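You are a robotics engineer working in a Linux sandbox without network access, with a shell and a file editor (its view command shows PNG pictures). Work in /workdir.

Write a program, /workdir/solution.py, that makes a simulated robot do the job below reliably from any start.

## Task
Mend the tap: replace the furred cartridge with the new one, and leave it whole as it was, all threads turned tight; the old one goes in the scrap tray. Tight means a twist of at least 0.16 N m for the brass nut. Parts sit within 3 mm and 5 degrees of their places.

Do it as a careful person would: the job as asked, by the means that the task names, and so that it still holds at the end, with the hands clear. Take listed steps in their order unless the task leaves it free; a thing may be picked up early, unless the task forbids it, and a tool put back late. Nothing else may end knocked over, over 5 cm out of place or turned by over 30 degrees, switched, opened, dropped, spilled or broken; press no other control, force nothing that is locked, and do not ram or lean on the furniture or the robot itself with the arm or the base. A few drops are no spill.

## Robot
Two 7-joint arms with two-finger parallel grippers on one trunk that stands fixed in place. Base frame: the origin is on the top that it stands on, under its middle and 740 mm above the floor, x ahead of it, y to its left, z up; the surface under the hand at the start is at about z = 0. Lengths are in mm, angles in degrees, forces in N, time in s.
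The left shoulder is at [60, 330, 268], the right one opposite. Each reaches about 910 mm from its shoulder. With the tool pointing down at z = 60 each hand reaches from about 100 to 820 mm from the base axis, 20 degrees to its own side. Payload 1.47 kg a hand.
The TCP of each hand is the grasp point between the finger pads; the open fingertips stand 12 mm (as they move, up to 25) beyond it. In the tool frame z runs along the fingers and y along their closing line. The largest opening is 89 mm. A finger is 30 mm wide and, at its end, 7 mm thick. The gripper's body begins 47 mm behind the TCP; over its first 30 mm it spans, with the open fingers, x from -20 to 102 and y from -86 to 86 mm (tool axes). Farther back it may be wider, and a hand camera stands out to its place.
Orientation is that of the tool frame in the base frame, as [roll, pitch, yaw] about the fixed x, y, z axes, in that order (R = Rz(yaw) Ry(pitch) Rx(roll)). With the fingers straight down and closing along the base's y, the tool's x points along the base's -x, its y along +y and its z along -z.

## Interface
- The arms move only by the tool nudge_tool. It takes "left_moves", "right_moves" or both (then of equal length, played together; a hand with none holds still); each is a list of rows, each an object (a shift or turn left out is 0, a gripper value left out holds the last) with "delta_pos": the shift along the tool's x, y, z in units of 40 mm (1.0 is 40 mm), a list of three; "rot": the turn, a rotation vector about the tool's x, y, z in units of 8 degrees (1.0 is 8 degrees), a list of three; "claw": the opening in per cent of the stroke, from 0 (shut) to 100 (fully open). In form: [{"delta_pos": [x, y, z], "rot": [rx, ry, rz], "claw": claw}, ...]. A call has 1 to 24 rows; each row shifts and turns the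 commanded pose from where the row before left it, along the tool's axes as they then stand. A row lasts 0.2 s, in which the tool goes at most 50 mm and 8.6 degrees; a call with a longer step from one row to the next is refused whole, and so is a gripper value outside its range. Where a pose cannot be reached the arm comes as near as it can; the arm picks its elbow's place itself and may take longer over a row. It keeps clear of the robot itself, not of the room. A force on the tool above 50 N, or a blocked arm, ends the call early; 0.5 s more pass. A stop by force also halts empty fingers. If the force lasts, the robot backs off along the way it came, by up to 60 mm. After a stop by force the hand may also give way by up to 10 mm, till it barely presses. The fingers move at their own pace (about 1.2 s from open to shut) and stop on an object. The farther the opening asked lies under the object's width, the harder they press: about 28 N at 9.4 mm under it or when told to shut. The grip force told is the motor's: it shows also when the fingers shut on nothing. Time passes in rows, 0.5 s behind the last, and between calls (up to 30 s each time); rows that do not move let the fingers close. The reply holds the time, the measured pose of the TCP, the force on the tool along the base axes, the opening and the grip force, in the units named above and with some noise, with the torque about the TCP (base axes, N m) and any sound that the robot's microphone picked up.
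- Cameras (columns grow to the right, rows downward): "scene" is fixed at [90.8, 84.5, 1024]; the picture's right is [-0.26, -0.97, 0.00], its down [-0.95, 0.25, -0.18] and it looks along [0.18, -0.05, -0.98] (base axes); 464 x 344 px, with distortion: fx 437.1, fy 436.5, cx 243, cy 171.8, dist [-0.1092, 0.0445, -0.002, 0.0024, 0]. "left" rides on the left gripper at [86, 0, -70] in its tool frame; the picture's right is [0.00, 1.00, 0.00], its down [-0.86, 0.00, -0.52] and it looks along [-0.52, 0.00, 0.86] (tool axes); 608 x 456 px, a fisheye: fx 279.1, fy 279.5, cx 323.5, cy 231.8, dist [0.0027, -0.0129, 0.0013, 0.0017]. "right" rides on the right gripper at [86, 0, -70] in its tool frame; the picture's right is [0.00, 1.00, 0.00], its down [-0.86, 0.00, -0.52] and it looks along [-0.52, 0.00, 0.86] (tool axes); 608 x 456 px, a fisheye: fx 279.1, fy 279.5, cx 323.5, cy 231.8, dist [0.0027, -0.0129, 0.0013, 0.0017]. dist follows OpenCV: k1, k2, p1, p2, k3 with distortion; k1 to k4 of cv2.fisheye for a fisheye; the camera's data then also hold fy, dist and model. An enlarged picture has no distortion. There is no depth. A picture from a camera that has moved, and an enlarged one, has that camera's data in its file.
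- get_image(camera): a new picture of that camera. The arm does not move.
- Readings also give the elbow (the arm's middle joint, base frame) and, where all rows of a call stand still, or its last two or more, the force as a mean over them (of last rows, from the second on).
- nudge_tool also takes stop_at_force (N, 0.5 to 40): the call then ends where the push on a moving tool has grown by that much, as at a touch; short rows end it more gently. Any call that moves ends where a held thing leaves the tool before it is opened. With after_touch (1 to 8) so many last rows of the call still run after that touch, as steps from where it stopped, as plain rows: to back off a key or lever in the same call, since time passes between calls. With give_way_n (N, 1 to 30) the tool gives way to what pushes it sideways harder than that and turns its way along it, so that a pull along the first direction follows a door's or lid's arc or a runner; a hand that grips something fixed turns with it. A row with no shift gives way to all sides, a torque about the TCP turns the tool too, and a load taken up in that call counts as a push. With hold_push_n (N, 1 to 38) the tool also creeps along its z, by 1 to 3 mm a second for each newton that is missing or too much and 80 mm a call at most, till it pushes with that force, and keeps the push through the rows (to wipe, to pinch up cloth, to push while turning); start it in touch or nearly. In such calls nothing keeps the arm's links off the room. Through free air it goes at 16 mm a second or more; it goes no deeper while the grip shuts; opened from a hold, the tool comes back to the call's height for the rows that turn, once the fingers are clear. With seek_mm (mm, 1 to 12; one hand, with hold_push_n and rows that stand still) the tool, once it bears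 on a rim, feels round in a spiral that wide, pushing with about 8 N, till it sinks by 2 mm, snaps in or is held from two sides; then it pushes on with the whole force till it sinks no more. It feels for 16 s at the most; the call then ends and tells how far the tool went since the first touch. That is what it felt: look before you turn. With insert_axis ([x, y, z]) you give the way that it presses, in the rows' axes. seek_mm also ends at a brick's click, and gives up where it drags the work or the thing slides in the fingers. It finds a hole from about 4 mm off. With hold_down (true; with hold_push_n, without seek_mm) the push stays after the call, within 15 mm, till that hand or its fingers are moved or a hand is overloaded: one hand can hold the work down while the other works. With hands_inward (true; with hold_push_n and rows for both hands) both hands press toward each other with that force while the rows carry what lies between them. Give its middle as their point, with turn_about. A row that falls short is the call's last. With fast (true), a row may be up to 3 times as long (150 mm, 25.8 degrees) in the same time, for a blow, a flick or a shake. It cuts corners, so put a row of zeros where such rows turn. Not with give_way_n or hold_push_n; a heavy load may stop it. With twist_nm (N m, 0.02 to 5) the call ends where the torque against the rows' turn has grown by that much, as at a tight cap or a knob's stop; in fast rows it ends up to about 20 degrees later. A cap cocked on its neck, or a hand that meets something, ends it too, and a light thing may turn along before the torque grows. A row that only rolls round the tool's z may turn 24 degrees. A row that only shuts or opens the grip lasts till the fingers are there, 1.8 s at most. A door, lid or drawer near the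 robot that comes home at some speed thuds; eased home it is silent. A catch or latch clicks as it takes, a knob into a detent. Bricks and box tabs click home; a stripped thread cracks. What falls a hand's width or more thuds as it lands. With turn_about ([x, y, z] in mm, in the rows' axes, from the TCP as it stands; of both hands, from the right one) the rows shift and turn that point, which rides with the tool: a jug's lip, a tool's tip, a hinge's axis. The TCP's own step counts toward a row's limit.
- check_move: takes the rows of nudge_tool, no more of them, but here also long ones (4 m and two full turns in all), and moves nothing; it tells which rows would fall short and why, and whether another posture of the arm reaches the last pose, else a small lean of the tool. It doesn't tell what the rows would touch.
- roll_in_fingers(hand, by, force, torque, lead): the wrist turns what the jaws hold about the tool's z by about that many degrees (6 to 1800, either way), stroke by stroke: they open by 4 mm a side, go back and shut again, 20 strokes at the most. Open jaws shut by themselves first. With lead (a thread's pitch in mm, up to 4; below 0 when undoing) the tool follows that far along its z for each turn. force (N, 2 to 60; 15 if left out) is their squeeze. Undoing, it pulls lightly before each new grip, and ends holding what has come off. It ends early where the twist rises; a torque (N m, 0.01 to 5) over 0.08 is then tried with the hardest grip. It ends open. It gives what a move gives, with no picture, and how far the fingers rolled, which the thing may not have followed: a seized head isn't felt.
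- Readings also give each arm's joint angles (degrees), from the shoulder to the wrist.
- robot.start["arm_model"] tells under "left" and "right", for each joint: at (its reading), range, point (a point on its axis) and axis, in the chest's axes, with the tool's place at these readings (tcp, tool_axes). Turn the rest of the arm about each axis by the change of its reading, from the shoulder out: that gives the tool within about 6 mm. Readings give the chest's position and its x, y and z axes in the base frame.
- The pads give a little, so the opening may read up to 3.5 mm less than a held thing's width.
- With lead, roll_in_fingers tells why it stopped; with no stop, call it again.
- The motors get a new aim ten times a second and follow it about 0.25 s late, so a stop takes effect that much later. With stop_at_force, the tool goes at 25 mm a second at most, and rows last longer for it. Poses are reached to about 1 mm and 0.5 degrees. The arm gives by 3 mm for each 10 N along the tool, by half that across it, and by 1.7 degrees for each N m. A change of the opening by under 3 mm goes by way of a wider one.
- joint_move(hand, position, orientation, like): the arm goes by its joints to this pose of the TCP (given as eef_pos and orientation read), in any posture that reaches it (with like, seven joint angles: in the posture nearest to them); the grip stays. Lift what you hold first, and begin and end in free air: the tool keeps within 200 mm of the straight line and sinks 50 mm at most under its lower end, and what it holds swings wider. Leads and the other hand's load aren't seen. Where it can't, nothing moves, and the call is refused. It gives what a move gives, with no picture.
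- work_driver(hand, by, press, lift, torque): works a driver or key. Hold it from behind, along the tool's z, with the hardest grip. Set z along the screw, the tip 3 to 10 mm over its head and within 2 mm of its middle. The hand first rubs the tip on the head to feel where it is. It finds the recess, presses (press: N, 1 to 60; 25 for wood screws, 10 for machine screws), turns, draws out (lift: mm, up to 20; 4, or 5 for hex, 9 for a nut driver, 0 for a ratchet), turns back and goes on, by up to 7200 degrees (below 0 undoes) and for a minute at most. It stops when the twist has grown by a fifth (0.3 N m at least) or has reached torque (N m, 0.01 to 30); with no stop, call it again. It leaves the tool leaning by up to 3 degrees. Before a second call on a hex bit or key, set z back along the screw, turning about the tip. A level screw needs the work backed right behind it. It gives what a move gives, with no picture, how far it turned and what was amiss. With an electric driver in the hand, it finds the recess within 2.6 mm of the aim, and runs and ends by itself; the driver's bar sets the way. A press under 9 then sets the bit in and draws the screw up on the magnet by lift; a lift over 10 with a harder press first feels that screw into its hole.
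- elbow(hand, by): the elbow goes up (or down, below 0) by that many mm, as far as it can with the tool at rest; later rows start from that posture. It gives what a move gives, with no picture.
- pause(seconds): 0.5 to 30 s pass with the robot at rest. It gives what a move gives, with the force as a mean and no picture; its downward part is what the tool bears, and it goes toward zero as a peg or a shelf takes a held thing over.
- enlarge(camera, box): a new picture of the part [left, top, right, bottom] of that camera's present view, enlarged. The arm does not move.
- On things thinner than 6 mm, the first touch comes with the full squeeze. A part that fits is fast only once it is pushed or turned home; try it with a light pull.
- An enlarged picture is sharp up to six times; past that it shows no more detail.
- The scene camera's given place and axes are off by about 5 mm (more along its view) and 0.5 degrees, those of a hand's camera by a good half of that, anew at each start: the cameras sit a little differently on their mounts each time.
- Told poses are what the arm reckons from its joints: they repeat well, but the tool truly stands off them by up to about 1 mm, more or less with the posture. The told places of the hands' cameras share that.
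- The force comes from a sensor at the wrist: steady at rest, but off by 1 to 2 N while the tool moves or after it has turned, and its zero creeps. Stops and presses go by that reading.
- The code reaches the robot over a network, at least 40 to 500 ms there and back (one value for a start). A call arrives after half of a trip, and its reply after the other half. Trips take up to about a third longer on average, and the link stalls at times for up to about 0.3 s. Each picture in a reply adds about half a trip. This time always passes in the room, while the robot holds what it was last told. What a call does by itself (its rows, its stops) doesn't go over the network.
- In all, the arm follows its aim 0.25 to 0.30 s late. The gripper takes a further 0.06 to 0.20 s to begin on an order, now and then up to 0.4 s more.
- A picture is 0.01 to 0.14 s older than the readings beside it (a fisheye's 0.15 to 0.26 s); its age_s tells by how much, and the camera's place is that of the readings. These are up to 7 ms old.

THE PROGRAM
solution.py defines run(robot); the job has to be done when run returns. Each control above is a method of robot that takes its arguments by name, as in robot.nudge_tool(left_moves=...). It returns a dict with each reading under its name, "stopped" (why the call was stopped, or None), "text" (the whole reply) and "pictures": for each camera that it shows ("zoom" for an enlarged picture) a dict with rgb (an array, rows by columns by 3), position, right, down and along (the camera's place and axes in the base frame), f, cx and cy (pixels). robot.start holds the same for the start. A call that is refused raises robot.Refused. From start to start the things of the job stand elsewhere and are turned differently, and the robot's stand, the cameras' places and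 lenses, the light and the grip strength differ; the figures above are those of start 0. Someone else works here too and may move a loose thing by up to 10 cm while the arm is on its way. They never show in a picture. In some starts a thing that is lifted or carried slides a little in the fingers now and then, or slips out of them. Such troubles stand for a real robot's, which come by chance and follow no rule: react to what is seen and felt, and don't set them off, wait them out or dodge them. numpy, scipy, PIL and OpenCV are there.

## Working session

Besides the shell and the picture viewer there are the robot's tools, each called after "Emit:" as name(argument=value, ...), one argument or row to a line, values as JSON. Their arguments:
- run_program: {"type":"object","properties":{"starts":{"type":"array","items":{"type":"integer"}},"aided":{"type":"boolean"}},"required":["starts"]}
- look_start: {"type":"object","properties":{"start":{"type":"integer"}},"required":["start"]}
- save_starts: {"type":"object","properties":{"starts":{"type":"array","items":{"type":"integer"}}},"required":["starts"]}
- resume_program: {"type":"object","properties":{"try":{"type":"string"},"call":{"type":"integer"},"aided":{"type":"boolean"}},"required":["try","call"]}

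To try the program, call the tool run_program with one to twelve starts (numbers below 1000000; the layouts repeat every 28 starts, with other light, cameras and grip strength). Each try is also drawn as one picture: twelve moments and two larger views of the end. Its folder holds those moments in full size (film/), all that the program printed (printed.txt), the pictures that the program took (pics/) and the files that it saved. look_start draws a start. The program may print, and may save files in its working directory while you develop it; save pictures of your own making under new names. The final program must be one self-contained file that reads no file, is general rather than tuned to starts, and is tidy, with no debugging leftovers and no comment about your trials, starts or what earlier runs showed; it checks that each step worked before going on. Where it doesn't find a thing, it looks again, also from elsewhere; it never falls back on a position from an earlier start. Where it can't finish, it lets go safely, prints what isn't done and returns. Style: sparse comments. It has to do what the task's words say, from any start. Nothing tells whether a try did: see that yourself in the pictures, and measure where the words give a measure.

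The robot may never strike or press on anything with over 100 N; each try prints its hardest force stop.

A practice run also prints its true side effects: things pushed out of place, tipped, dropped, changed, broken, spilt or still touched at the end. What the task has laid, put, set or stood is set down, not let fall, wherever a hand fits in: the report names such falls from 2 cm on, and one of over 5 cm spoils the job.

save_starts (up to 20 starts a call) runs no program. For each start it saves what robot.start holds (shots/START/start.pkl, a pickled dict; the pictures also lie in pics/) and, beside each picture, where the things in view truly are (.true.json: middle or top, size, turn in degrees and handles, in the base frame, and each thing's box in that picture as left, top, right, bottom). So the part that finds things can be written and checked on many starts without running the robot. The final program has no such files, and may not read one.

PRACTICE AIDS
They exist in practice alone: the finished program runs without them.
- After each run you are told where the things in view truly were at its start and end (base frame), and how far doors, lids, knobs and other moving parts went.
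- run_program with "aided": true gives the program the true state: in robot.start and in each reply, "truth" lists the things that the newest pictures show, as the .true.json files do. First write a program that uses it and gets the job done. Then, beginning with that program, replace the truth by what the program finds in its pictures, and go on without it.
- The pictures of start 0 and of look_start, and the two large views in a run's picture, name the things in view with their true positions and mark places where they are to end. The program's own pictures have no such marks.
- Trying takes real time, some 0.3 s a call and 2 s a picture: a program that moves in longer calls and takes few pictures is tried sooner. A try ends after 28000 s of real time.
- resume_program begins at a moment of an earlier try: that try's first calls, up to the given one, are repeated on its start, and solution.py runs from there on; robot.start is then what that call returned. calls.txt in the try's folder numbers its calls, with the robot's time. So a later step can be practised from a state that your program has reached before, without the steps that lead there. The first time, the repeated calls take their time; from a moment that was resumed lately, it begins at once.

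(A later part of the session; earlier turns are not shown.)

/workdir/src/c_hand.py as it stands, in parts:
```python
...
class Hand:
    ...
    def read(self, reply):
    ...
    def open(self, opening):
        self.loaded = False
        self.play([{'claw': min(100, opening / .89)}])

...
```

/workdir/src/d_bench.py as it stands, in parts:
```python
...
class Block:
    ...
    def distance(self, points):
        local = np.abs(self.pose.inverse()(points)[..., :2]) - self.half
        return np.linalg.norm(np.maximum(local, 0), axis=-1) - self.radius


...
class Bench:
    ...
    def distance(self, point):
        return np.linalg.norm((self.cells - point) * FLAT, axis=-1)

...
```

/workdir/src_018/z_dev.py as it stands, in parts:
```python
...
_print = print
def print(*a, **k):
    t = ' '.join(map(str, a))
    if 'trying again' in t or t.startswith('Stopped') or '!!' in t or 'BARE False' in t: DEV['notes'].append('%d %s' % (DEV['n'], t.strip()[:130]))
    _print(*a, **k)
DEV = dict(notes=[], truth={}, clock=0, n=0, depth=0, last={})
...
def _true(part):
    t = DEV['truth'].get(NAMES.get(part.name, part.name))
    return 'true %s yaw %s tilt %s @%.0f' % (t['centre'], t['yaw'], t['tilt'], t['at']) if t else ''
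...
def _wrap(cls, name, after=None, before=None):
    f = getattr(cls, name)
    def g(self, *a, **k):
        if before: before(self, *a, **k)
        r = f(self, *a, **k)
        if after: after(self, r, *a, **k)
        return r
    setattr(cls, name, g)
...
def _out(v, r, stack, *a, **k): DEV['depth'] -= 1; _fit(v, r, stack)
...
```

```bash
cd /workdir && cat src/e_job.py
```

```text
GOOD = .45  # share of a shape's edges that a picture has to show
CLEAR = 220.  # the hand and its load travel above this height
YAWS = range(-90, 166, 15)
LOOKOUTS = ((330, 60), (330, -220), (260, -80), (400, -80), (330, 230), (400, -380))
PARKING = np.array([340., -200, 0])  # parts are set down in free places round here
ASIDE = Pose(np.array([260., 560, 400]), down(180))


class Job:
    def __init__(self, robot):
        self.hand, self.spare = Hand(robot, 'right'), Hand(robot, 'left')
        self.on_tap = [OLD, NUT, SHROUD, LEVER, CAP]
        self.where = {}
        self.strays = []
        self.sight_errors = [0.]
        self.bench = self.tap = self.tray = None
        self.part = self.held = None
        self.tap_lost = False

    # Getting about

    def blocks(self, but=None):
        blocks = [Block(self.tap, (75, 70), 2, PLATE_TOP), Block(self.tap, (0, 0), 28, 205),
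                  Block(self.tap @ upright(90 * X), (70, 0), 15, 140), Block(self.tray, (62, 40), 4, 38),
                  Block(upright(10 * X), (15, 0), 45, 400), *self.strays]
        blocks += [Block(upright([60, y, 0]), (0, 0), 68, 400) for y in (-330, 330)]
        for part, pose in self.where.items():
            if part is but:
                continue
            middle, radius = pose(part.middle), part.shape.radius
            if pose.quarters == 1:
                blocks.append(Block(upright(middle, heading(pose.rot[:, 2])), (part.middle[2], radius), 0, part.top(pose)))
            else:
                blocks.append(Block(upright(middle, pose.yaw), (part.middle[0], 0), radius, part.top(pose)))
        return blocks

    def over_tap(self, pose):
        return np.linalg.norm((pose.pos - self.tap.pos) * FLAT) < 15

    def above(self, tool):
        hang = 25 if self.held is None else max(25, *self.held([0 * UP, UP * self.part.shape.height])[:, 2] + 5)
        return tool.at(max(CLEAR + hang, tool.pos[2]))

    def go(self, tool, opening=None):
        """Up, across and down to the pose."""
        hand = self.hand
        if np.linalg.norm((tool.pos - hand.aim.pos) * FLAT) > 30 or np.linalg.norm(hand.spin(hand.aim, tool)) > 25:
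            if hand.aim.pos[2] < self.above(hand.aim).pos[2] - 5:
                hand.move(self.above(hand.aim))
            if tool.pos[2] < self.above(tool).pos[2] - 5:
                hand.move(self.above(tool), opening=opening)
        care = {'step': 5, 'stop_at_force': 12} if tool.pos[2] < CLEAR else {}
        if hand.move(tool, opening=opening, settle=2, **care) or np.linalg.norm(hand.pose.pos - tool.pos) > 12:
            raise Retry('the hand did not get there')

    def easiest(self, tools, costs, part, opening):
        """Index of the reachable tool pose that best trades room round the hand against cost."""
        room = self.bench.room(np.array([tool(hull(opening)) for tool in tools]), self.blocks(but=part))
        for i in np.argsort(costs - np.minimum(room, 25))[:30]:
            if self.hand.reaches([self.above(tools[i]), tools[i]]):
                return i
        raise Failed(f'the {part.name} is out of reach')

    def free_places(self, cloud, part):
        """Bare, level places with room round the points of cloud, the handiest first."""
        bench = self.bench
        places = (bench.cells + UP * bench.level[..., None])[::3, ::3][bench.flat_room()[::3, ::3] > part.extent + 10]
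        reach = np.linalg.norm(places[:, :2] - [60, -330], axis=1)
        places = places[(reach > 235) & (reach < 620) & (places[:, 0] > 140) & (places[:, 0] < 500)]
        blocks, options = self.blocks(but=part), []
        for yaw in (self.tap.yaw, *YAWS[::2]):
            room = bench.room(places[:, None] + upright(0 * X, yaw)(cloud), blocks)
            cost = np.linalg.norm(places - PARKING, axis=1) + abs(wrap(yaw - self.tap.yaw)) - 12 * np.minimum(room, 32)
            options += [(c, place, yaw) for c, place, r in zip(cost, places, room) if r > 8]
        return [upright(place, yaw) for _, place, yaw in sorted(options, key=lambda option: option[0])[:400:10]]

    # Looking

    def lookouts(self, near=None):
        """Wide views of the bench, first of the given point."""
        first = [] if near is None else [near[:2] + [55, 0]]
        for x, y in (*first, *LOOKOUTS):
            tool = Pose(np.array([np.clip(x, 240, 420), np.clip(y, -400, 250), 400.]), down(165) @ turn(20 * Y))
            if self.hand.aim.pos[2] < CLEAR + 20:
                self.hand.move(self.above(self.hand.aim))
            self.hand.move(tool, opening=None if self.part else 89, settle=1)
            yield self.hand.picture()

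    def survey(self):
        self.spare.move(ASIDE)
        views = []
        for view in self.lookouts():
            views.append(view)
            if len(views) < 2:
                continue
            self.bench = Bench(views)
            self.tray = self.bench.tray(view) or self.bench.tray(views[0])
            if self.tray:
                break
        else:
            raise Failed('the scrap tray was not found')
        self.find_tap(views[0])
        self.calibrate()
        self.bench.mark_unknown(self.blocks())
        self.search(NEW, self.tray.pos)
        self.bench.mark_unknown(self.blocks())

    def find_tap(self, first):
        """By its red cap."""
        spots = [spot for spot in self.bench.spots(first, 'red', 203) if spot[0] > 140]
        for view in self.lookouts(spots[0] if spots else None):
            for spot in [spot for spot in self.bench.spots(view, 'red', 203) if spot[0] > 140][:3]:
                close = self.hand.zoom(spot + UP * 170, 120)
                fit = close.fit(HEAD, upright(spot), (7, 7, 3, 0, 0, 0))
                if fit.match > .35:
                    turns = [upright(fit.pose.pos, yaw) for yaw in range(0, 360, 4)]
                    self.place_tap(close.best_fit([PLATE, *stack_of([SHROUD, LEVER, CAP])], turns, (1, 1, 1, 0, 0, 2)).pose)
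                    return
        raise Failed('the tap was not found')

    def calibrate(self):
        """Find how the camera sits on its mount, by viewing the tap from several sides and heights."""
        sights = []
        for yaw, height in ((160, 400), (160, 265), (40, 265), (-80, 265), (40, 400), (self.tap.yaw, 265)):
            self.hand.move(Pose(self.tap.pos + UP * height, down(yaw)), settle=2)
            view = self.hand.zoom(self.tap(UP * 185), 48)
            fit = view.fit(HEAD, self.tap, (5, 5, 4, 0, 0, 0))
            if fit.match > .4:
                sights.append((view, view.camera.inverse()(fit.pose(UP * 195))))
        if len(sights) < 4:
            raise Failed('the tap cannot be seen well enough')

        def misfit(values):
            out = [values[:3] / 3, values[3:6] / .3, [(values[8] - 195) / .7]]
            for view, seen in sights:
                view.remount(values[:6])
                miss = view.camera.inverse()(values[6:]) - seen
                along = miss @ unit(seen)
                out += [(miss - along * unit(seen)) / .15, [along / .8]]
            return np.concatenate(out)

        values = least_squares(misfit, np.r_[np.zeros(6), self.tap(UP * 195)], loss='soft_l1').x
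        self.hand.mount_error = values[:6]
        self.place_tap(Pose(values[6:], self.tap.rot))

    def place_tap(self, pose):
        self.tap = upright(pose.pos * FLAT, pose.yaw)
        self.where.update({part: self.tap.shifted(UP * part.seat) for part in self.on_tap})

    def sight_tap(self):
        """Update the tap's pose from close by; returns the view."""
        stack = [NECK, *stack_of(self.on_tap)]
        view = self.hand.zoom(self.tap(UP * (stack[-1][1] + stack[-1][0].height - 15)), 55)
        fit = view.fit(stack, self.tap, (2.5, 2.5, .4, 0, 0, 0))
        if fit.match < .27:
            self.tap_lost = True
            raise Retry('the tap is not where it was')
        plate = view.refine([PLATE], fit.pose, (1, 1, 2, 0, 0, 2), reach=3)
        self.place_tap(Pose(fit.pose.pos, plate.pose.rot if plate.match > .15 else self.tap.rot))
        return view

    def find_tap_again(self):
        stack = [PLATE, NECK, *stack_of(self.on_tap)]
        turns = [upright(self.tap.pos, self.tap.yaw + yaw) for yaw in range(-40, 41, 5)]
        for _ in self.lookouts(self.tap.pos):
            fit = self.hand.zoom(self.tap(UP * 100), 200).best_fit(stack, turns, (55, 55, 0, 0, 0, 3))
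            if fit.match > .3:
                self.place_tap(fit.pose)
                self.tap_lost = False
                return
        raise Failed('the tap is no longer seen')

    def guesses(self, part, spot):
        """For each way in which the part may rest at that spot, its possible poses."""
        on_plate = np.abs(self.tap.inverse()(spot)[:2]).max() < 75
        floor = spot * FLAT + UP * (PLATE_TOP if on_plate else 5)
        for quarters in {LEVER: (0, 2), OLD: (0, 1), NEW: (0, 1)}.get(part, (0, 1, 2)):
            rest = part.rest(quarters)
            yaws = range(0, 360, 8) if quarters == 1 or part is LEVER else [self.tap.yaw]
            yield [upright(floor, yaw) @ rest.shifted(-rest(part.core) * FLAT) for yaw in yaws]

    def search(self, part, near):
        """Look for the part all over the bench, by its colour first and then by its edges."""
        bench = self.bench
        others = [block for block in self.blocks(but=part) if max(block.half) < 60 and block not in self.strays]
        allowed = np.all([block.distance(bench.cells) > 0 for block in others], 0) & (bench.unknown_room > 0)
        odds = 1 / (1 + (bench.distance(near) / 150) ** 2)
        height = min(part.shape.height, 25) + 4
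        for view in self.lookouts(near):
            for spot in bench.spots(view, part.tint, height, allowed, odds)[:4]:
                close = self.hand.zoom(spot + UP * height, part.extent + 40)
                fit = best(close.best_fit(part.stack, poses, (14, 14, 5, 3, 3, 5)) for poses in self.guesses(part, spot))
                if fit.match > GOOD:
                    self.where[part] = fit.pose
                    return
                odds[bench.distance(spot) < 35] *= .3
            odds[ndimage.binary_erosion(np.isfinite(bench.bare(view)), iterations=4)] *= .2
        raise Failed(f'the {part.name} was not found')

    def look_at(self, part, pose):
        """The part's pose if it is near the given one, either way up; else None."""
        view = self.hand.zoom(pose(part.middle), part.extent + 16)
        guesses = [pose] if self.over_tap(pose) else [pose, part.flipped(pose)]
        fit = best(view.measure(part, guess, (5, 5, 3, 1.5, 1.5, 4)) for guess in guesses)
        return fit.pose if fit.match > GOOD else None

    def look_in_hand(self):
        """Measure how the part sits in the fingers; returns whether it was made out."""
        part, hand = self.part, self.hand
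        view = hand.zoom((hand.pose @ self.held)(part.middle), part.extent + 16)
        tool = view.told @ hand.mount.inverse()
        fits = []
        for pitch in (0, 8, -8, 16, -16, 25, -25, 35, -35):
            fits.append(view.measure(part, tool @ pitched(pitch) @ self.held, (5, .8, 6, .5, 4, 2), tool.rot))
            if fits[-1].match > .55:
                break
        if best(fits).match < .4:
            return False
        held = tool.inverse() @ best(fits).pose
        # Where nothing slid, the shift along x is the steady error between a view from above and one in the hand.
        if np.abs(held.pos - self.held.pos).max() < 2:
            self.sight_errors.append(held.pos[0] - self.held.pos[0])
        self.held = held.shifted(-X * np.median(self.sight_errors))
        return True

    def is_bare(self, place, radius):
        """Look whether the place is still free; what lies there becomes an obstacle."""
        covered = ndimage.binary_opening(np.isnan(self.bench.bare(self.hand.picture())), iterations=2)
        taken = covered & (self.bench.distance(place) < radius)
        if taken.any():
            self.strays.append(Block(upright(self.bench.cells[taken].mean(0)), (0, 0), 45, 95))
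        return not taken.any()

    def sight_tray(self):
        """Update the tray's pose; returns how far it has moved."""
        old, tray = self.tray, self.bench.tray(self.hand.picture())
        if not tray:
            tray = next(filter(None, map(self.bench.tray, self.lookouts(old.pos))), None)
        if not tray:
            raise Failed('the scrap tray is no longer seen')
        self.tray = tray
        return np.linalg.norm(tray.pos - old.pos)

    def in_tray(self, part):
        x, y, z = self.tray.inverse()(self.where[part](part.core))
        return abs(x) < 52 and abs(y) < 30 and z < 36

    # Taking and setting down

    def grips(self, part, pose):
        """Tool poses that grip the part, and how awkward each one is."""
        if pose.quarters == 1:
            along = heading(pose.rot[:, 2])
            tcp = pose(part.core) + UP * (overhang(part.width) - min(part.shape.radius - 2.5, 14))
            tools = [Pose(tcp, down(along + yaw)) for yaw in (0, 180)]
        else:
            foot = part.flipped(pose) if pose.quarters else pose
            yaws = (pose.yaw, pose.yaw + 180)[pose.quarters // 2:] if part is LEVER else (foot.yaw, self.tap.yaw, *YAWS)
            tools = [upright(foot.pos, yaw) @ part.grip for yaw in yaws]
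        ways = [(upright(0 * X), 0), (upright(7 * X), 18), (pitched(-20).shifted(-5 * UP), 24)]
        costs = [extra + abs(wrap(tool.yaw - tools[0].yaw)) / 20 for _, extra in ways for tool in tools]
        return [tool @ way for way, _ in ways for tool in tools], np.array(costs)

    def hover(self, part):
        """Bring the open hand over the part; returns the pose from which to grip it."""
        opening = part.width + 20
        for _ in range(5):
            if self.tap_lost:
                self.find_tap_again()
            pose = self.where[part]
            tools, costs = self.grips(part, pose)
            choice = 0 if self.over_tap(pose) else self.easiest(tools, costs, part, opening)
            self.go(tools[choice].at(max(part.top(pose), 85) + 48), opening)
            seen = self.look_at(part, pose)
            if seen:
                self.where[part] = seen
                if np.linalg.norm(turn_of(pose.rot.T @ seen.rot)) < 20:
                    return self.grips(part, seen)[0][choice]
            elif part in self.on_tap:
                self.tap_lost = True
            else:
                self.search(part, pose.pos)
        raise Failed(f'the {part.name} cannot be made out')

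    def grasp(self, part, tool):
        hand = self.hand
        hand.move(tool.at(hand.aim.pos[2]), step=20)
        if hand.move(tool, step=5, settle=1, stop_at_force=8):
            raise Retry('the fingers met something')
        hand.shut(part.width)
        self.part, self.held = part, hand.pose.inverse() @ part.levelled(self.where[part], tool.yaw)

    def lift(self):
        """Raise the held part to travel height; returns False if it is stuck on the tap."""
        hand, part = self.hand, self.part
        pose = hand.aim @ self.held
        if self.over_tap(pose) and pose.pos[2] < part.entry + 4:
            pull = {'step': 2, 'stop_at_force': 20} if part is CAP else {'step': 3, 'stop_at_force': 14}
            if hand.rise(part.entry + 6 - pose.pos[2], free=False, **pull):
                return False
        hand.move(self.above(hand.aim), step=25)
        return True

    def take(self, part, tool):
        self.grasp(part, tool)
        if part is NUT and self.over_tap(self.where[part]):
            self.unscrew()
        if part in self.on_tap:
            self.on_tap.remove(part)
        if not self.lift():
            self.release()
            raise Retry('it sticks')

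    def release(self):
        hand = self.hand
        self.where[self.part] = hand.pose @ self.held
        hand.open(hand.width + 16)
        self.part = self.held = None

    def set_down(self, place):
        """Lower the held part to that pose until it rests, and let go."""
        hand = self.hand
        self.go((place @ self.held.inverse()).shifted(UP * 60))
        seen = self.look_in_hand()
        tool = place @ self.held.inverse()
        if not hand.move(tool.shifted(UP * (12 if seen else 50)), step=5, stop_at_force=8):
            if not hand.move(tool.shifted(-UP * 14), step=1.6, stop_at_force=3, free=False):
                raise Retry('it found no rest')
        if hand.pose.pos[2] > tool.pos[2] + 15 and seen:
            self.strays.append(Block(place, (0, 0), 45, 95))
            raise Retry('something lies under it')
        self.release()

    def park(self, part, then=()):
        """Set the part down in the open, where the hand can also go through the poses of then."""
        hand = self.hand
        rest = part.rest((hand.pose @ self.held).quarters)
        cloud = [pose(hull(part.width + 20)) for pose in (rest @ self.held.inverse(), *then)]
        cloud += [[part.extent * r * toward(a) for a in range(0, 360, 30) for r in (.4, .9)]]
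        for _ in range(5):
            for place in self.free_places(np.vstack(cloud), part):
                tool, path = place @ rest @ self.held.inverse(), [place @ pose for pose in then]
                if all(hand.reaches([self.above(poses[0]), *poses]) for poses in ([tool], path) if poses):
                    break
            else:
                break
            past_handle = [tool @ upright(side * Y * (part is LEVER)) for side in (-130, 130)]
            self.go(self.above(min(past_handle, key=lambda pose: np.linalg.norm(pose.pos[:2] - [300, -100]))))
            if self.is_bare(place.pos, part.extent + 6):
                self.set_down(place @ rest)
                return place
        raise Failed(f'there is no room for the {part.name}')

    def tip_up(self, part):
        """Set the held part down, take it with a leaning hand, and give it a quarter turn toward upright."""
        hand, opening = self.hand, part.width + 20
        quarters = self.where[part].quarters
        before, after = part.rest(quarters), part.rest(quarters - 1)
        first, second = (rest(part.core)[2] + 11 for rest in (before, after))
        pick = Pose(np.array([max(second, 25) - after(part.middle)[2], 0, max(first, 30.5)]), down(0) @ turn(-20 * Y))
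        stand = after @ before.inverse() @ pick
        back = upright(-60 * UP)
        place = self.park(part, [pick, pick.shifted(UP * 110), stand.shifted(UP * 110), stand, stand @ back])
        self.go((place @ pick).shifted(UP * 70), opening)
        seen = self.look_at(part, self.where[part])
        found = seen and part.levelled(seen, place.yaw) @ before.inverse()
        if not found or found.lean > 5 or abs(wrap(found.yaw - place.yaw)) > 30:
            raise Retry('it has not stayed as it was put')
        place = found.at(place.pos[2])
        self.where[part] = place @ before
        self.grasp(part, place @ pick)
        hand.rise(110, step=25)
        hand.move((place @ stand).shifted(UP * 110))
        self.set_down(place @ after)
        hand.open(opening)
        hand.move(hand.aim @ back, step=15)
        hand.rise(140)
        hand.move(self.above(Pose(hand.aim.pos, down(place.yaw))))

    def turn_over(self, part):
        """Pass the lever to the other hand, which rolls it over by its handle, and take it back."""
        hand, spare = self.hand, self.spare
        self.go(Pose(np.array([400., -20, 400]), down(-90)))
        self.look_in_hand()
        lever = hand.pose @ self.held
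        handle = lever @ Pose(np.array([74, 0, 8.5]), turn(90 * Y) @ turn(180 * X))
        back = upright(-70 * UP)
        try:
            spare.move(handle @ back, opening=50, settle=2)
            spare.move(handle, step=5, settle=1, stop_at_force=8)
            spare.shut(18)
            lever = spare.pose.inverse() @ lever
            self.release()
            hand.rise(50, settle=1)
            spare.roll(-180 if spare.wrist > 0 else 180, step=12)
            self.where[part] = self.look_at(part, spare.pose @ lever) or spare.pose @ lever
            self.grasp(part, upright(self.where[part].pos, hand.aim.yaw) @ part.grip)
        finally:
            spare.open(50)
            spare.move(spare.aim @ back, step=15)
            spare.move(ASIDE)
        self.park(part)

    def scrap(self, part):
        for _ in range(4):
            floors = [self.tray @ upright(UP * TRAY_FLOOR, yaw) for yaw in (90, 270, 60, 120, 240, 300)]
            tools = [floor @ self.held.inverse() for floor in floors]
            costs = np.array([abs(wrap(tool.yaw - self.tap.yaw)) / 20 for tool in tools])
            choice = self.easiest(tools, costs, part, part.width + 16)
            self.go(self.above(tools[choice]))
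            if self.sight_tray() < 12:
                self.set_down(upright(self.tray.pos + UP * TRAY_FLOOR, floors[choice].yaw))
                self.hand.rise(85, settle=2)
                seen = self.look_at(part, self.where[part])
                self.where[part] = seen or self.where[part]
                self.hand.move(self.above(self.hand.aim), settle=1)
                self.sight_tray()
                if not seen or not self.in_tray(part):
                    raise Retry('it is not seen in the tray')
                return
        raise Failed('the tray does not stay in place')

    # Work on the tap

    def regrip_nut(self, axis, height, wrist):
        """Open, turn the wrist back to that angle and grip the nut again, centred on its axis."""
        hand = self.hand
        hand.open(62)
        hand.move(upright(axis * FLAT + UP * height, hand.aim.yaw) @ NUT.grip, step=2)
        hand.roll(wrist - hand.wrist)
        hand.shut(NUT.width)
        self.held = NUT.grip.inverse()

    def unscrew(self):
        hand, nut = self.hand, self.where[NUT].pos
        height = nut[2]
        for _ in range(11):
            if height > 130.7:
                start = hand.aim
                if not hand.rise(4, step=1, stop_at_force=4, free=False):
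                    return
                hand.move(start, step=2, free=False)
            self.regrip_nut(nut, height, 110)
            if hand.roll(-240, rise=1):
                raise Retry('the nut does not turn')
            height = min(height + 1, 132.5)
        raise Failed('the nut does not come off')

    def tighten(self):
        hand = self.hand
        height = (hand.pose @ self.held).pos[2]
        for stroke in range(12):
            self.regrip_nut(self.tap.pos, height, -130)
            if stroke == 0:
                hand.rise(-1.2, step=1, free=False)
            wrist = hand.wrist
            if hand.roll(230, rise=-1, step=10, twist_nm=.14) and self.draw_tight():
                return
            height = max(height - (hand.wrist - wrist) / 240, NUT.seat)
        raise Retry('the nut does not draw tight')

    def draw_tight(self):
        """Turn on in small steps, reading the twist against that of the open hand."""
        hand = self.hand
        hand.open(62)
        zero = hand.moment[2]
        hand.shut(NUT.width)
        for _ in range(14):
            hand.roll(3, step=1.5)
            if hand.moment[2] - zero > .25:
                return True
        return False

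    def lower(self, part, tool):
        """Slide the held part onto the tap; returns whether it got down to its seat."""
        hand = self.hand
        hand.move(tool.at(hand.aim.pos[2]), step=10)
        if not hand.move(tool.shifted(UP * (part.entry - part.seat + 4)), step=5, settle=1, stop_at_force=8):
            hand.move(tool.shifted(-UP * 8), step=1 if part is CAP else 1.5, stop_at_force=12, free=False)
        return hand.pose.pos[2] - tool.pos[2] < {NUT: 7, CAP: 3}.get(part, 1.6)

    def mount(self, part):
        hand = self.hand
        hand.snapped = False
        for offset in (0 * X, -X, X, Y, -Y):
            self.go(self.above(self.tap @ self.held.inverse() @ upright([-25, -48 * (part is LEVER), 0])))
            if not self.look_in_hand() or self.held.lean < 170:
                raise Retry('it sits askew in the fingers')
            view = self.sight_tap()
            axis = self.tap
            if part in (LEVER, CAP):
                axis = view.refine([STEM], axis, (.5, .5, 0, 0, 0, 0), reach=.8).pose
            if self.lower(part, axis @ upright(1.3 * offset + UP * part.seat) @ self.held.inverse()):
                break
            if not self.lift():
                raise Retry('it sticks')
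        else:
            raise Retry('it does not go on')
        if part is NUT:
            self.tighten()
        if part is CAP and not hand.snapped:
            hand.rise(-10, step=.5, free=False)
        self.release()
        hand.move(hand.aim.at(252), step=20, settle=2)
        seat = self.tap.shifted(UP * part.seat)
        seen = self.look_at(part, seat)
        if not seen:
            raise Retry('it is not seen on the tap')
        self.where[part] = seen
        if seen.pos[2] - part.seat > (1.5 if part is not CAP or hand.snapped else .6) or seen.lean > 4.5:
            raise Retry('it is not home')
        self.on_tap.append(part)

    def align_lever(self):
        for _ in range(4):
            tool = self.hover(LEVER)
            error = wrap(self.where[LEVER].yaw - self.tap.yaw)
            if abs(error) < 2:
                return
            self.grasp(LEVER, tool)
            self.hand.roll(error, step=3)
            self.release()
        raise Failed('the lever does not point along the spout')

    # The job

    def let_go(self):
        """Set down whatever is still held, lift the open hand clear, and find what has slipped."""
        hand, part = self.hand, self.part
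        if hand.loaded and self.lift():
            self.park(part)
        lost = self.part and hand.pose @ self.held
        self.part = self.held = None
        hand.open(max(hand.width + 8, part.width + 16 if part else 0))
        hand.move(self.above(hand.aim), step=20)
        if lost and self.over_tap(lost):
            self.where[part] = upright(self.tap.pos + UP * part.seat, lost.yaw)
        elif lost:
            self.search(part, lost.pos)

    def transfer(self, part, deliver):
        troubled = False
        for _ in range(9):
            try:
                if troubled:
                    self.let_go()
                troubled = False
                tool = self.hover(part)
                if part is OLD and self.in_tray(part):
                    return
                self.take(part, tool)
                if not self.where[part].quarters:
                    return deliver(part)
                (self.turn_over if part is LEVER else self.tip_up)(part)
            except Retry as trouble:
                print(f'{part.name}: {trouble}; trying again')
                troubled = True
        raise Failed(f'the {part.name} cannot be handled')

    def steps(self):
        yield 'look over the bench', self.survey
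        for part in (CAP, LEVER, SHROUD, NUT):
            yield f'take off the {part.name}', partial(self.transfer, part, self.park)
        yield 'put the furred cartridge in the tray', partial(self.transfer, OLD, self.scrap)
        for part in (NEW, NUT, SHROUD, LEVER, CAP):
            yield f'fit the {part.name}', partial(self.transfer, part, self.mount)
        yield 'point the lever along the spout', self.align_lever


def run(robot):
    job = Job(robot)
    steps = list(job.steps())
    try:
        while steps:
            steps[0][1]()
            steps.pop(0)
    except (Failed, Retry, robot.Refused) as trouble:
        print(f'Stopped: {trouble}. Not done: ' + ', '.join(name for name, _ in steps))
        with suppress(Failed, Retry, robot.Refused):
            job.let_go()
    job.hand.rise(90)
```

```bash
cd /workdir && cat src/z_dev.py show.sh t8.py dev.py stat1.py
```

```text
# ---- development logging ----
import os, time, traceback
np.set_printoptions(precision=2, suppress=True, linewidth=200)
_print = print
def print(*a, **k):
    t = ' '.join(map(str, a))
    if 'trying again' in t or t.startswith('Stopped') or '!!' in t or 'BARE False' in t: DEV['notes'].append('%d %s' % (DEV['n'], t.strip()[:130]))
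    _print(*a, **k)
DEV = dict(notes=[], truth={}, clock=0, n=0, depth=0, last={})
NAMES = {'cap': 'lever cap', 'lever': 'tap lever', 'shroud': 'chrome shroud', 'nut': 'brass nut'}
def _true(part):
    t = DEV['truth'].get(NAMES.get(part.name, part.name))
    return 'true %s yaw %s tilt %s @%.0f' % (t['centre'], t['yaw'], t['tilt'], t['at']) if t else ''
class Spy:
    def __init__(s, r): s.r, s.start, s.Refused = r, r.start, r.Refused
    def __getattr__(s, name):
        def call(**k):
            r = getattr(s.r, name)(**k); DEV['n'] += 1; DEV['clock'] = r.get('clock', DEV['clock'])
            for t in r.get('truth') or []:
                if 'centre' in t:
                    o = DEV['truth'].get(t['name'])
                    if o and np.linalg.norm(np.subtract(o['centre'], t['centre'])) > 6 and t['name'] != DEV.get('held'): print('      !! moved', t['name'], o['centre'], t['centre'], t['tilt'])
                    DEV['truth'][t['name']] = dict(t, at=DEV['clock'])
            if name == 'check_move' and 'short' in r['text']: print('      check:', r['text'][:140])
            return r
        return call
def _wrap(cls, name, after=None, before=None):
    f = getattr(cls, name)
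    def g(self, *a, **k):
        if before: before(self, *a, **k)
        r = f(self, *a, **k)
        if after: after(self, r, *a, **k)
        return r
    setattr(cls, name, g)
_read = Hand.read
def _rd(s, r):
    _read(s, r)
    if not hasattr(s, 'aim'): return
    extra = [l[:230] for l in r['text'].split('\n') if not l.startswith(('left_', 'right_', 'chest', 'clock', 'right joints', 'left joints'))]
    print('%3d %6.1f %s' % (DEV['n'], r['clock'], s.side[0]), s.pose.pos, 'e', s.pose.pos - s.aim.pos, 'yaw %.1f lean %.1f' % (s.pose.yaw, 180 - s.pose.lean), 'F', s.force, 'M', s.moment, 'w', s.width, 'J7 %d' % s.wrist, ' | '.join(extra).replace('the force on the tool changed by as much as was asked; the commanded pose now lies on', 'FORCE')[:260])
Hand.read = _rd
def _fit(v, r, stack, *a, **k):
    if DEV['depth']: return
    print('      fit n=%d pos %s lean %.1f yaw %.1f match %.2f' % (DEV['n'], r.pose.pos, r.pose.lean, r.pose.yaw, r.match))
    key = DEV['n']; im, best = DEV['last'].get(key, (None, -1))
    if r.match <= best: return
    DEV['last'] = {key: (None, r.match)}
    im = v.rgb[..., ::-1].copy(); _, px, n = v.outline(stack, r.pose); g, w = v.nearest_edges(px, n, 2)
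    for p, gg, ww in zip(px, g, w): cv2.circle(im, tuple(int(c) for c in np.rint(p * 8)), 12, (0, 255, 0) if ww > .5 and abs(gg) < 1.2 else (255, 0, 255), -1, cv2.LINE_AA, 3)
    cv2.putText(im, '%d %s %.2f' % (key, DEV.get('step', ''), r.match), (3, 24), 0, .8, (0, 255, 255), 2)
    cv2.imwrite('fit_%03d.jpg' % key, im)
_wrap(View, 'fit', _fit)
def _in(*a, **k): DEV['depth'] += 1
def _out(v, r, stack, *a, **k): DEV['depth'] -= 1; _fit(v, r, stack)
_wrap(View, 'best_fit', _out, _in)
for _n in 'survey calibrate take park scrap mount stand_up search unscrew tighten let_go'.split():
    def _b(s, *a, _n=_n, **k):
        DEV['step'] = _n + ' ' + (a[0].name if a and isinstance(a[0], Part) else ''); print('##', DEV['step'], 'cpu %.0f' % time.process_time())
    _wrap(Job, _n, before=_b)
_wrap(Job, 'calibrate', lambda s, r: print('   CAL', s.hand.mount_error, s.tap.pos, s.tap.yaw, _true(CAP)))
_wrap(Job, 'look_at', lambda s, r, part, pose: print('   SEEN', part.name, r and r(part.middle), _true(part)))
_wrap(Job, 'look_in_hand', lambda s, r: print('   HELD', s.part.name, r, s.held.pos, turn_of(s.held.rot @ down(0)), _true(s.part)))
_wrap(Job, 'sight_tap', lambda s, r: print('   TAP', s.tap.pos, '%.1f' % s.tap.yaw))
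_wrap(Job, 'sight_tray', lambda s, r: print('   TRAY', s.tray.pos, '%.1f' % s.tray.yaw, r))
_wrap(Job, 'is_bare', lambda s, r, *a: print('   BARE', r, a))
_wrap(Job, 'lower', lambda s, r, part, tool: print('   LOWER', part.name, r, s.hand.pose.pos - tool.pos))
_wrap(Job, 'grasp', lambda s, r, part, tool: DEV.update(held=NAMES.get(part.name, part.name)))
_wrap(Job, 'release', lambda s, r: DEV.update(held=None))
_run = run
def run(robot):
    try: _run(Spy(robot))
    except Exception: traceback.print_exc(file=__import__('sys').stdout); DEV['notes'].append('CRASH ' + traceback.format_exc()[-400:])
    _print('\n'.join([' ' * 99] * 26)); _print('\n'.join(DEV['notes'][-12:])); print('END', DEV['n'], DEV['clock'])
# show.sh RUN from to
cut -c1-${W:-230} runs/$1/printed.txt | awk '/^      fit/ && $NF<0.33 && !/lean 0.0/ {next} {print}' | sed 's/stopped in row \([0-9]*\) (right hand): FORCE.*/FSTOP \1/; s/  */ /g' | awk -v a=$2 -v b=$3 '/^ ?[0-9]+ [0-9.]+ [rl] /{n=$1} n>=a && n<=b && NF {print}'
from dev import *
import re,sys
g=load('a_geom.py','b_vision.py');globals().update(g)
from scipy.signal import find_peaks
def cases(run,part,kinds=('SEEN','HELD')):
    L=open(run+'/printed.txt').read().split('\n');cal=None;fits=[]
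    for l in L:
        if l.startswith('   CAL'):cal=np.array(l[8:l.index(']')].split(),float)
        m=re.search(r'fit n=(\d+) pos \[(.*?)\] lean (\S+) yaw (\S+) match (\S+)',l)
        if m:fits.append((int(m[1]),np.array(m[2].split(),float),float(m[3]),float(m[4]),float(m[5])))
        if any(l.startswith('   %s %s'%(k,part)) for k in kinds) and 'None' not in l:
            n=fits[-1][0];f=max((f for f in fits if f[0]==n),key=lambda f:f[4])
            calls=[c for c in open(run+'/calls.txt').read().split('\n')]
            yield l[3:7],f,cal,l
def zoomfile(run,pos,cal):
    best=None
    for j in sorted(glob.glob(run+'/pics/*_zoom.json')):
        yield j
def nthzoom(run,n):
    calls=[c for c in open(run+'/calls.txt').read().split('\n') if c.strip()]
    k=sum(1 for c in calls if 'enlarge' in c and int(re.findall(r'\d+',c)[0])<=n)
    return sorted(glob.glob(run+'/pics/*_zoom.png'))[k-1]
if __name__=='__main__':
  for s in (5,8,10,13):
    run='runs/018_start%d'%s
    for kind,f,cal,l in cases(run,'lever'):
        v=View(filepic(nthzoom(run,f[0])),cal)
        hub=replace(LEVER.shape,lines=())
        fit=v.fit([(hub,0)],upright(f[1],f[3]),(1,1,1,1.5,1.5,0))
        out=[]
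        for x0 in (30,42):
            ys=np.arange(-13,13,.1);xs=np.arange(x0-4,x0+4,.5)
            P=np.stack(np.broadcast_arrays(xs[:,None],ys[None],15.),-1)
            px=v.project(fit.pose(P))
            if not v.inside(px).all():continue
            S=np.sqrt(v.sample(v.tensor[0]+v.tensor[2],px)).mean(0)
            pk,_=find_peaks(S,height=.012)
            out.append(' '.join('%.1f(%d)'%(ys[i],S[i]*100) for i in pk))
        print(s,kind,'z%.0f cam'%f[1][2],fit.pose.inverse()(v.camera.pos).round(),'%.2f'%fit.match,' | '.join(out))
import pickle,cv2,numpy as np,glob,time
from mont import mont
np.set_printoptions(precision=2,suppress=True,linewidth=170)
def load(*names):
    g={'__name__':'__main__'}
    exec(compile(''.join(open('src/'+n).read() for n in names),'sol','exec'),g);return g
def pic(l):
    p=dict(l['pic']);p['rgb']=cv2.imdecode(p.pop('png'),1)[...,::-1].copy();return p
def truth(l,name):
    return next((t for t in l['truth'] or [] if t['name']==name and 'centre' in t),None)
def overlay(view,fits,text='',k=1):
    im=cv2.resize(view.rgb[...,::-1].copy(),None,fx=k,fy=k,interpolation=cv2.INTER_CUBIC)
    for stack,pose in fits:
        _,px,n=view.outline(stack,pose);g,w=view.nearest_edges(px,n,2)
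        for p,gg,ww in zip(px,g,w):
            cv2.circle(im,tuple(np.rint(((p+.5)*k-.5)*8).astype(int)),12,(0,255,0) if ww>.5 and abs(gg)<1.2 else (255,0,255),-1,cv2.LINE_AA,3)
    cv2.putText(im,text,(3,16),0,.55,(0,255,255),2)
    return im
import json
def filepic(f):
    d=json.load(open(f[:-4]+'.json'));d['rgb']=cv2.imread(f)[...,::-1].copy();return d
import re,sys,glob,numpy as np
np.set_printoptions(precision=2,suppress=True,linewidth=200)
def vec(s): return np.array(s.split(),float)
for f in sorted(glob.glob('runs/%s_start*/'%sys.argv[1]), key=lambda s:int(re.findall(r'start(\d+)',s)[0])):
    import os
    L=open(f+('log.txt' if os.path.exists(f+'log.txt') else 'printed.txt')).read().split('\n'); out=[]; out2=[]; fit=None; seen=None; grasp=None; w0=0; tap=None
    for l in L:
        m=re.search(r'fit n=\d+ pos \[(.*?)\]',l)
        if m: fit=vec(m[1])
        m=re.match(r' *\d+ +[\d.]+ r \[(.*?)\].*yaw (\S+) lean.* w (\S+)',l)
        if m:
            pos,yaw,w=vec(m[1]),np.radians(float(m[2])),float(m[3])
            R=np.array([[np.cos(yaw),np.sin(yaw),0],[np.sin(yaw),-np.cos(yaw),0],[0,0,-1]])
            if seen is not None and w<w0-15 and grasp is None: grasp=R@(seen-pos)
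            w0=w
        if l.startswith('   CAL'): cal=l[7:48]
        if l.startswith('   TAP'): tap=fit
        if l.startswith('   SEEN') and 'None' not in l:
            seen=fit; grasp=None
            if tap is not None:
                d=R@(seen-tap); out2.append('%s(%.1f,%.1f|%.1f)'%(l.split()[1][:3],d[0],d[1],tap[2])); tap=None
        m=re.match(r'   HELD (.*?) True \[(.*?)\]',l)
        if m and grasp is not None:
            d=vec(m[2])-grasp; out.append('%s(%.1f,%.1f,%.1f)'%(m[1][:3],*d)); grasp=None; seen=None
    print(f[9:-1],cal); print('  held-seen',' '.join(out[:11])); print('  after-tap',' '.join(out2[:6]))
```

```bash
cd /workdir && grep -n "def survey" -A28 src_018/e_job.py; grep -n "def search" -A28 src_018/e_job.py; ls runs | tail -20; nproc; cat mont.py
```

```text
91:    def survey(self):
92-        self.spare.move(Pose(np.array([260., 560, 400]), down(180)))
93-        views = []
94-        for view in self.lookouts():
95-            views.append(view)
96-            if len(views) < 2:
97-                continue
98-            self.bench = Bench(views)
99-            self.tray = self.bench.tray(view) or self.tray or self.bench.tray(views[0])
100-            if self.tray:
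101-                break
102-        else:
103-            raise Failed('the scrap tray was not found')
104-        self.find_tap(views[0])
105-        self.calibrate()
106-        self.bench.mark_unknown(self.blocks())
107-        self.search(NEW, [(330, -100)])
108-        self.bench.mark_unknown(self.blocks())
109-
110-    def find_tap(self, first):
111-        """By its red cap."""
112-        stack = [(replace(shape, lines=()), z) for shape, z in self.tap_stack()]
113-        spots = [spot for spot in self.bench.spots(first, 'red', 203) if spot[0] > 140]
114-        for view in self.lookouts([spot[:2] + [55, 0] for spot in spots[:1]]):
115-            for spot in [spot for spot in self.bench.spots(view, 'red', 203) if spot[0] > 140][:3]:
116-                close = self.hand.zoom(spot + UP * 170, 120)
117-                fit = close.fit(stack, upright(spot), (7, 7, 3, 0, 0, 0))
118-                if fit.match > .35:
119-                    turns = [upright(fit.pose.pos, yaw) for yaw in range(0, 360, 4)]
188:    def search(self, part, first):
189-        """Look for the part all over the bench, by its colour first and then by its edges."""
190-        bench = self.bench
191-        others = [block for block in self.blocks(but=part) if block.top != PLATE_TOP and block.top != 38]
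192-        allowed = np.all([block.distance(bench.cells) > 0 for block in others], 0) & (bench.unknown_room > 0)
193-        height = min(part.shape.height, 25) + 4
194-        for view in self.lookouts(first):
195-            for spot in bench.spots(view, part.tint, height, allowed)[:4]:
196-                close = self.hand.zoom(spot + UP * height, 75)
197-                fit = max((close.best_fit(part.stack, poses, (14, 14, 5, 3, 3, 5)) for poses in self.guesses(part, spot)),
198-                          key=lambda f: f.match)
199-                if fit.match > GOOD:
200-                    self.where[part] = fit.pose
201-                    return
202-        raise Failed(f'the {part.name} was not found')
203-
204-    def look_at(self, part, pose):
205-        """The part's pose if it is near the given one, else None."""
206-        view = self.hand.zoom(pose(part.middle), max(part.width, part.shape.height * .8) / 2 + (30 if part is LEVER else 20))
207-        fit = view.fit(part.stack, pose, (5, 5, 3, 1.5, 1.5, 4))
208-        return fit.pose if fit.match > GOOD else None
209-
210-    def look_in_hand(self):
211-        """Measure how the part sits in the fingers."""
212-        part, hand = self.part, self.hand
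213-        view = hand.zoom((hand.pose @ self.held)(part.middle), max(part.width, part.shape.height) / 2 + 18)
214-        tool = view.told @ hand.mount.inverse()
215-        fits = []
216-        for pitch in (0, 8, -8, 16, -16, 25, -25, 35, -35):
015_start40
015_start41
016_start1
017_start0
017_start1
017_start2
017_start6
018_start1
018_start10
018_start11
018_start12
018_start13
018_start28
018_start3
018_start4
018_start5
018_start7
018_start8
018_start9
019_start8
2
import sys,cv2,numpy as np
def mont(files,out,cols=3,w=None,rot=False):
    ims=[cv2.imread(f) if isinstance(f,str) else f for f in files]
    if rot: ims=[cv2.rotate(i,cv2.ROTATE_180) for i in ims]
    if w: ims=[cv2.resize(i,(w,int(i.shape[0]*w/i.shape[1])),interpolation=cv2.INTER_AREA if w<i.shape[1] else cv2.INTER_CUBIC) for i in ims]
    H=max(i.shape[0] for i in ims);W=max(i.shape[1] for i in ims)
    rows=(len(ims)+cols-1)//cols
    o=np.zeros((rows*H,cols*W,3),np.uint8)
    for k,i in enumerate(ims):
        o[k//cols*H:k//cols*H+i.shape[0],k%cols*W:k%cols*W+i.shape[1]]=i
        if isinstance(files[k],str): cv2.putText(o,'/'.join(files[k].split('/')[-3:]).replace('/pics',''),(k%cols*W+3,k//cols*H+14),0,0.45,(0,255,0),1)
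    cv2.imwrite(out,o)
if __name__=='__main__':
    mont(sys.argv[4:],sys.argv[1],int(sys.argv[2]),int(sys.argv[3]) or None)
```

View /workdir/start0/pics/000_scene.png

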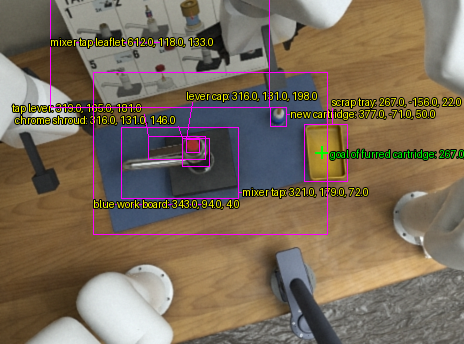

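```bash
cd /workdir && python3 - <<'E'
import re
p='src/e_job.py'; s=open(p).read()
s=s.replace("""        allowed = np.all([block.distance(bench.cells) > 0 for block in others], 0) & (bench.unknown_room > 0)
        odds = 1 / (1 + (bench.distance(near) / 150) ** 2)
""","""        allowed = np.all([block.distance(bench.cells) > 0 for block in others], 0)
        odds = np.where(bench.unknown_room > 0, 1, .2) / (1 + (bench.distance(near) / 150) ** 2)
""")
open(p,'w').write(s)
p='src/z_dev.py'; s=open(p).read()
s=s.replace("""    _print(*a, **k)
""","""    LOG.write(t + '\\n'); LOG.flush()
LOG = open('log.txt', 'w')
""",1)
s=s.replace("stand_up search","tip_up turn_over align_lever find_tap_again search")
s=s.replace("_wrap(View, 'best_fit', _out, _in)","_wrap(View, 'best_fit', _out, _in)\n_wrap(View, 'measure', lambda v, r, part, *a, **k: _out(v, r, part.stack), _in)")
s=s.replace("r and r(part.middle), _true(part))","r and r(part.middle), r and 'yaw %.1f lean %.1f' % (r.yaw, r.lean), _true(part))")
s=s.replace("traceback.print_exc(file=__import__('sys').stdout)","print(traceback.format_exc())")
s=s.replace("""_print('\\n'.join([' ' * 99] * 26)); _print('\\n'.join(DEV['notes'][-12:])); print('END', DEV['n'], DEV['clock'])""","""_print('\\n'.join(DEV['notes'][-14:])); _print('END', DEV['n'], DEV['clock'])""")
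open(p,'w').write(s)
E
sed -i 's#runs/$1/printed.txt#runs/$1/log.txt#' show.sh
for f in a_geom b_vision c_hand d_bench; do python3 - <<E
p='src/$f.py'; s=open(p).read().rstrip('\n')+'\n\n\n'; open(p,'w').write(s)
E
done
sh build.sh z_dev.py; rm -f log.txt; tail -12 src/z_dev.py
```

```text
1277 solution.py
_wrap(Job, 'look_in_hand', lambda s, r: print('   HELD', s.part.name, r, s.held.pos, turn_of(s.held.rot @ down(0)), _true(s.part)))
_wrap(Job, 'sight_tap', lambda s, r: print('   TAP', s.tap.pos, '%.1f' % s.tap.yaw))
_wrap(Job, 'sight_tray', lambda s, r: print('   TRAY', s.tray.pos, '%.1f' % s.tray.yaw, r))
_wrap(Job, 'is_bare', lambda s, r, *a: print('   BARE', r, a))
_wrap(Job, 'lower', lambda s, r, part, tool: print('   LOWER', part.name, r, s.hand.pose.pos - tool.pos))
_wrap(Job, 'grasp', lambda s, r, part, tool: DEV.update(held=NAMES.get(part.name, part.name)))
_wrap(Job, 'release', lambda s, r: DEV.update(held=None))
_run = run
def run(robot):
    try: _run(Spy(robot))
    except Exception: print(traceback.format_exc()); DEV['notes'].append('CRASH ' + traceback.format_exc()[-400:])
    _print('\n'.join(DEV['notes'][-14:])); _print('END', DEV['n'], DEV['clock'])
```

Emit:
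run_program(
  starts=[29,35],
  aided=true,
)

```text
start 29: the program ran to its end; ended at 690 s after 307 calls; force stops 0; side effects: none; picture: runs/020_start29/film.png
truly, at the start (base frame, mm): mixer tap middle [276.0, 178.0, 72.0], turned -104.0 degrees; new cartridge middle [95.0, -58.0, 17.0], turned -88.0 degrees; chrome shroud middle [264.0, 132.0, 146.0], turned -104.0 degrees; tap lever middle [273.0, 165.0, 181.0], turned -104.0 degrees; lever cap middle [264.0, 132.0, 198.0], turned -104.0 degrees; scrap tray top [330.0, -94.0, 12.0], turned -87.0 degrees; scrap tray middle [330.0, -94.0, 22.0], turned -87.0 degrees; mixer tap leaflet middle [564.0, 156.0, 133.0], turned -91.0 degrees; blue work board middle [285.0, 124.0, 4.0], turned -87.0 degrees
truly, at the end (base frame, mm): mixer tap middle [276.0, 178.0, 72.0], turned -104.0 degrees; new cartridge middle [265.0, 131.0, 159.0], turned -138.0 degrees; chrome shroud middle [265.0, 131.0, 146.0], turned -104.0 degrees; tap lever middle [273.0, 165.0, 181.0], turned -104.0 degrees; lever cap middle [264.0, 132.0, 198.0], turned -163.0 degrees; furred cartridge middle [331.0, -93.0, 54.0], turned -90.0 degrees; scrap tray top [331.0, -94.0, 12.0], turned -87.0 degrees; blue work board middle [285.0, 124.0, 4.0], turned -87.0 degrees; mixer tap leaflet middle [564.0, 156.0, 133.0], turned -91.0 degrees; scrap tray middle [331.0, -94.0, 22.0], turned -87.0 degrees

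END 307 689.7

start 35: the program ran to its end; ended at 580 s after 268 calls; force stops 0; side effects: none; picture: runs/020_start35/film.png
truly, at the start (base frame, mm): mixer tap middle [279.0, 140.0, 72.0], turned -62.0 degrees; new cartridge middle [182.0, -37.0, 50.0], turned -179.0 degrees; chrome shroud middle [301.0, 98.0, 146.0], turned -62.0 degrees; tap lever middle [286.0, 129.0, 181.0], turned -62.0 degrees; lever cap middle [301.0, 98.0, 198.0], turned -62.0 degrees; scrap tray top [337.0, -123.0, 12.0], turned -87.0 degrees; scrap tray middle [337.0, -123.0, 22.0], turned -87.0 degrees; mixer tap leaflet middle [565.0, 80.0, 133.0], turned -90.0 degrees; blue work board middle [292.0, 95.0, 4.0], turned -87.0 degrees
truly, at the end (base frame, mm): mixer tap middle [280.0, 141.0, 72.0], turned -62.0 degrees; new cartridge middle [302.0, 99.0, 159.0], turned -178.0 degrees; chrome shroud middle [302.0, 99.0, 146.0], turned -62.0 degrees; tap lever middle [287.0, 130.0, 181.0], turned -63.0 degrees; lever cap middle [302.0, 99.0, 198.0], turned -80.0 degrees; furred cartridge middle [336.0, -122.0, 54.0], turned -59.0 degrees; scrap tray top [338.0, -122.0, 12.0], turned -87.0 degrees; blue work board middle [292.0, 96.0, 4.0], turned -87.0 degrees; mixer tap leaflet middle [565.0, 80.0, 133.0], turned -90.0 degrees; scrap tray middle [338.0, -122.0, 22.0], turned -87.0 degrees

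END 268 579.8
```

```bash
cd /workdir; grep -n "cap" runs/020_start29/log.txt | cut -c1-220; grep -n "cap" runs/020_start35/log.txt | cut -c1-220; python3 stat1.py 020
```

```text
28:   SEEN cap [265.22 131.51 197.87] yaw 75.3 lean 0.1 true [264.0, 132.0, 198.0] yaw -104.0 tilt 0 @51
29:## take cap cpu 7
35:## park cap cpu 7
41:   HELD cap True [ 0.27 -0.36 28.6 ] [-0.08  0.   -0.01] true [335.0, -216.0, 67.0] yaw -104.0 tilt 0 @74
347:   SEEN cap [ 337.26 -216.56    6.64] yaw 75.3 lean 0.0 true [336.0, -216.0, 7.0] yaw -104.0 tilt 0 @656
348:## take cap cpu 21
353:## mount cap cpu 21
356:   HELD cap True [-0.65 -0.34 28.3 ] [-0.04 -0.46 -0.01] true [259.0, 108.0, 232.0] yaw -163.0 tilt 1 @671
362:   LOWER cap True [-0.78 -0.16 -0.61]
366:   SEEN cap [265.07 131.42 197.94] yaw 75.4 lean 0.2 true [264.0, 132.0, 198.0] yaw -163.0 tilt 0 @685
28:   SEEN cap [301.81  98.7  197.9 ] yaw 116.8 lean 0.2 true [301.0, 98.0, 198.0] yaw -62.0 tilt 0 @49
29:## take cap cpu 7
35:## park cap cpu 7
41:   HELD cap True [-0.01  0.34 27.03] [-0.04 -0.47 -0.21] true [335.0, -252.0, 66.0] yaw -62.0 tilt 0 @72
302:   SEEN cap [ 335.   -251.      6.82] yaw 116.8 lean 0.0 true [335.0, -252.0, 7.0] yaw -62.0 tilt 0 @547
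303:## take cap cpu 18
308:## mount cap cpu 18
311:   HELD cap True [ 0.19  0.34 28.37] [-0.09 -0.33  0.11] true [314.0, 78.0, 232.0] yaw -79.0 tilt 0 @562
317:   LOWER cap True [-0.32 -1.07 -0.17]
321:   SEEN cap [302.21  99.33 197.76] yaw 117.5 lean 0.1 true [302.0, 99.0, 198.0] yaw -80.0 tilt 0 @575
start29 [ 2.71 -2.97 -3.26 -0.03 -0.16 -0.13] [26
  held-seen cap(0.1,-0.5,0.5) lev(-0.2,-0.6,0.7) shr(0.2,-0.2,0.4) nut(-0.9,-0.5,0.1) fur(0.1,-0.4,0.1) new(79.7,5.6,1.6) new(-70.6,0.1,10.0) new(-10.2,-2.5,75.1) nut(0.2,-0.7,33.0) shr(0.3,-1.7,39.4) lev(2.6,0.8,11.4)
  after-tap new(-0.7,0.1|-0.1) nut(-0.2,-0.3|0.3) shr(0.4,-0.0|-0.2) lev(0.5,-0.3|-0.4) cap(-0.6,-0.7|0.2)
start35 [ 2.31 -2.45 -2.91 -0.12 -0.09 -0.07] [30
  held-seen cap(-0.4,-0.1,0.0) lev(0.3,0.6,-0.3) shr(0.2,0.1,0.4) nut(0.5,-0.2,-1.4) fur(0.2,-0.4,0.4) new(-10.2,0.2,75.9) nut(0.1,-0.1,32.0) shr(1.0,-0.4,41.0) lev(1.6,0.9,12.1) cap(-0.2,0.6,12.4)
  after-tap new(-0.1,0.3|-0.3) nut(-0.3,-0.1|-0.5) shr(-0.1,0.7|-0.0) lev(-0.1,0.3|-0.6) cap(-0.6,-1.0|-0.2)
```

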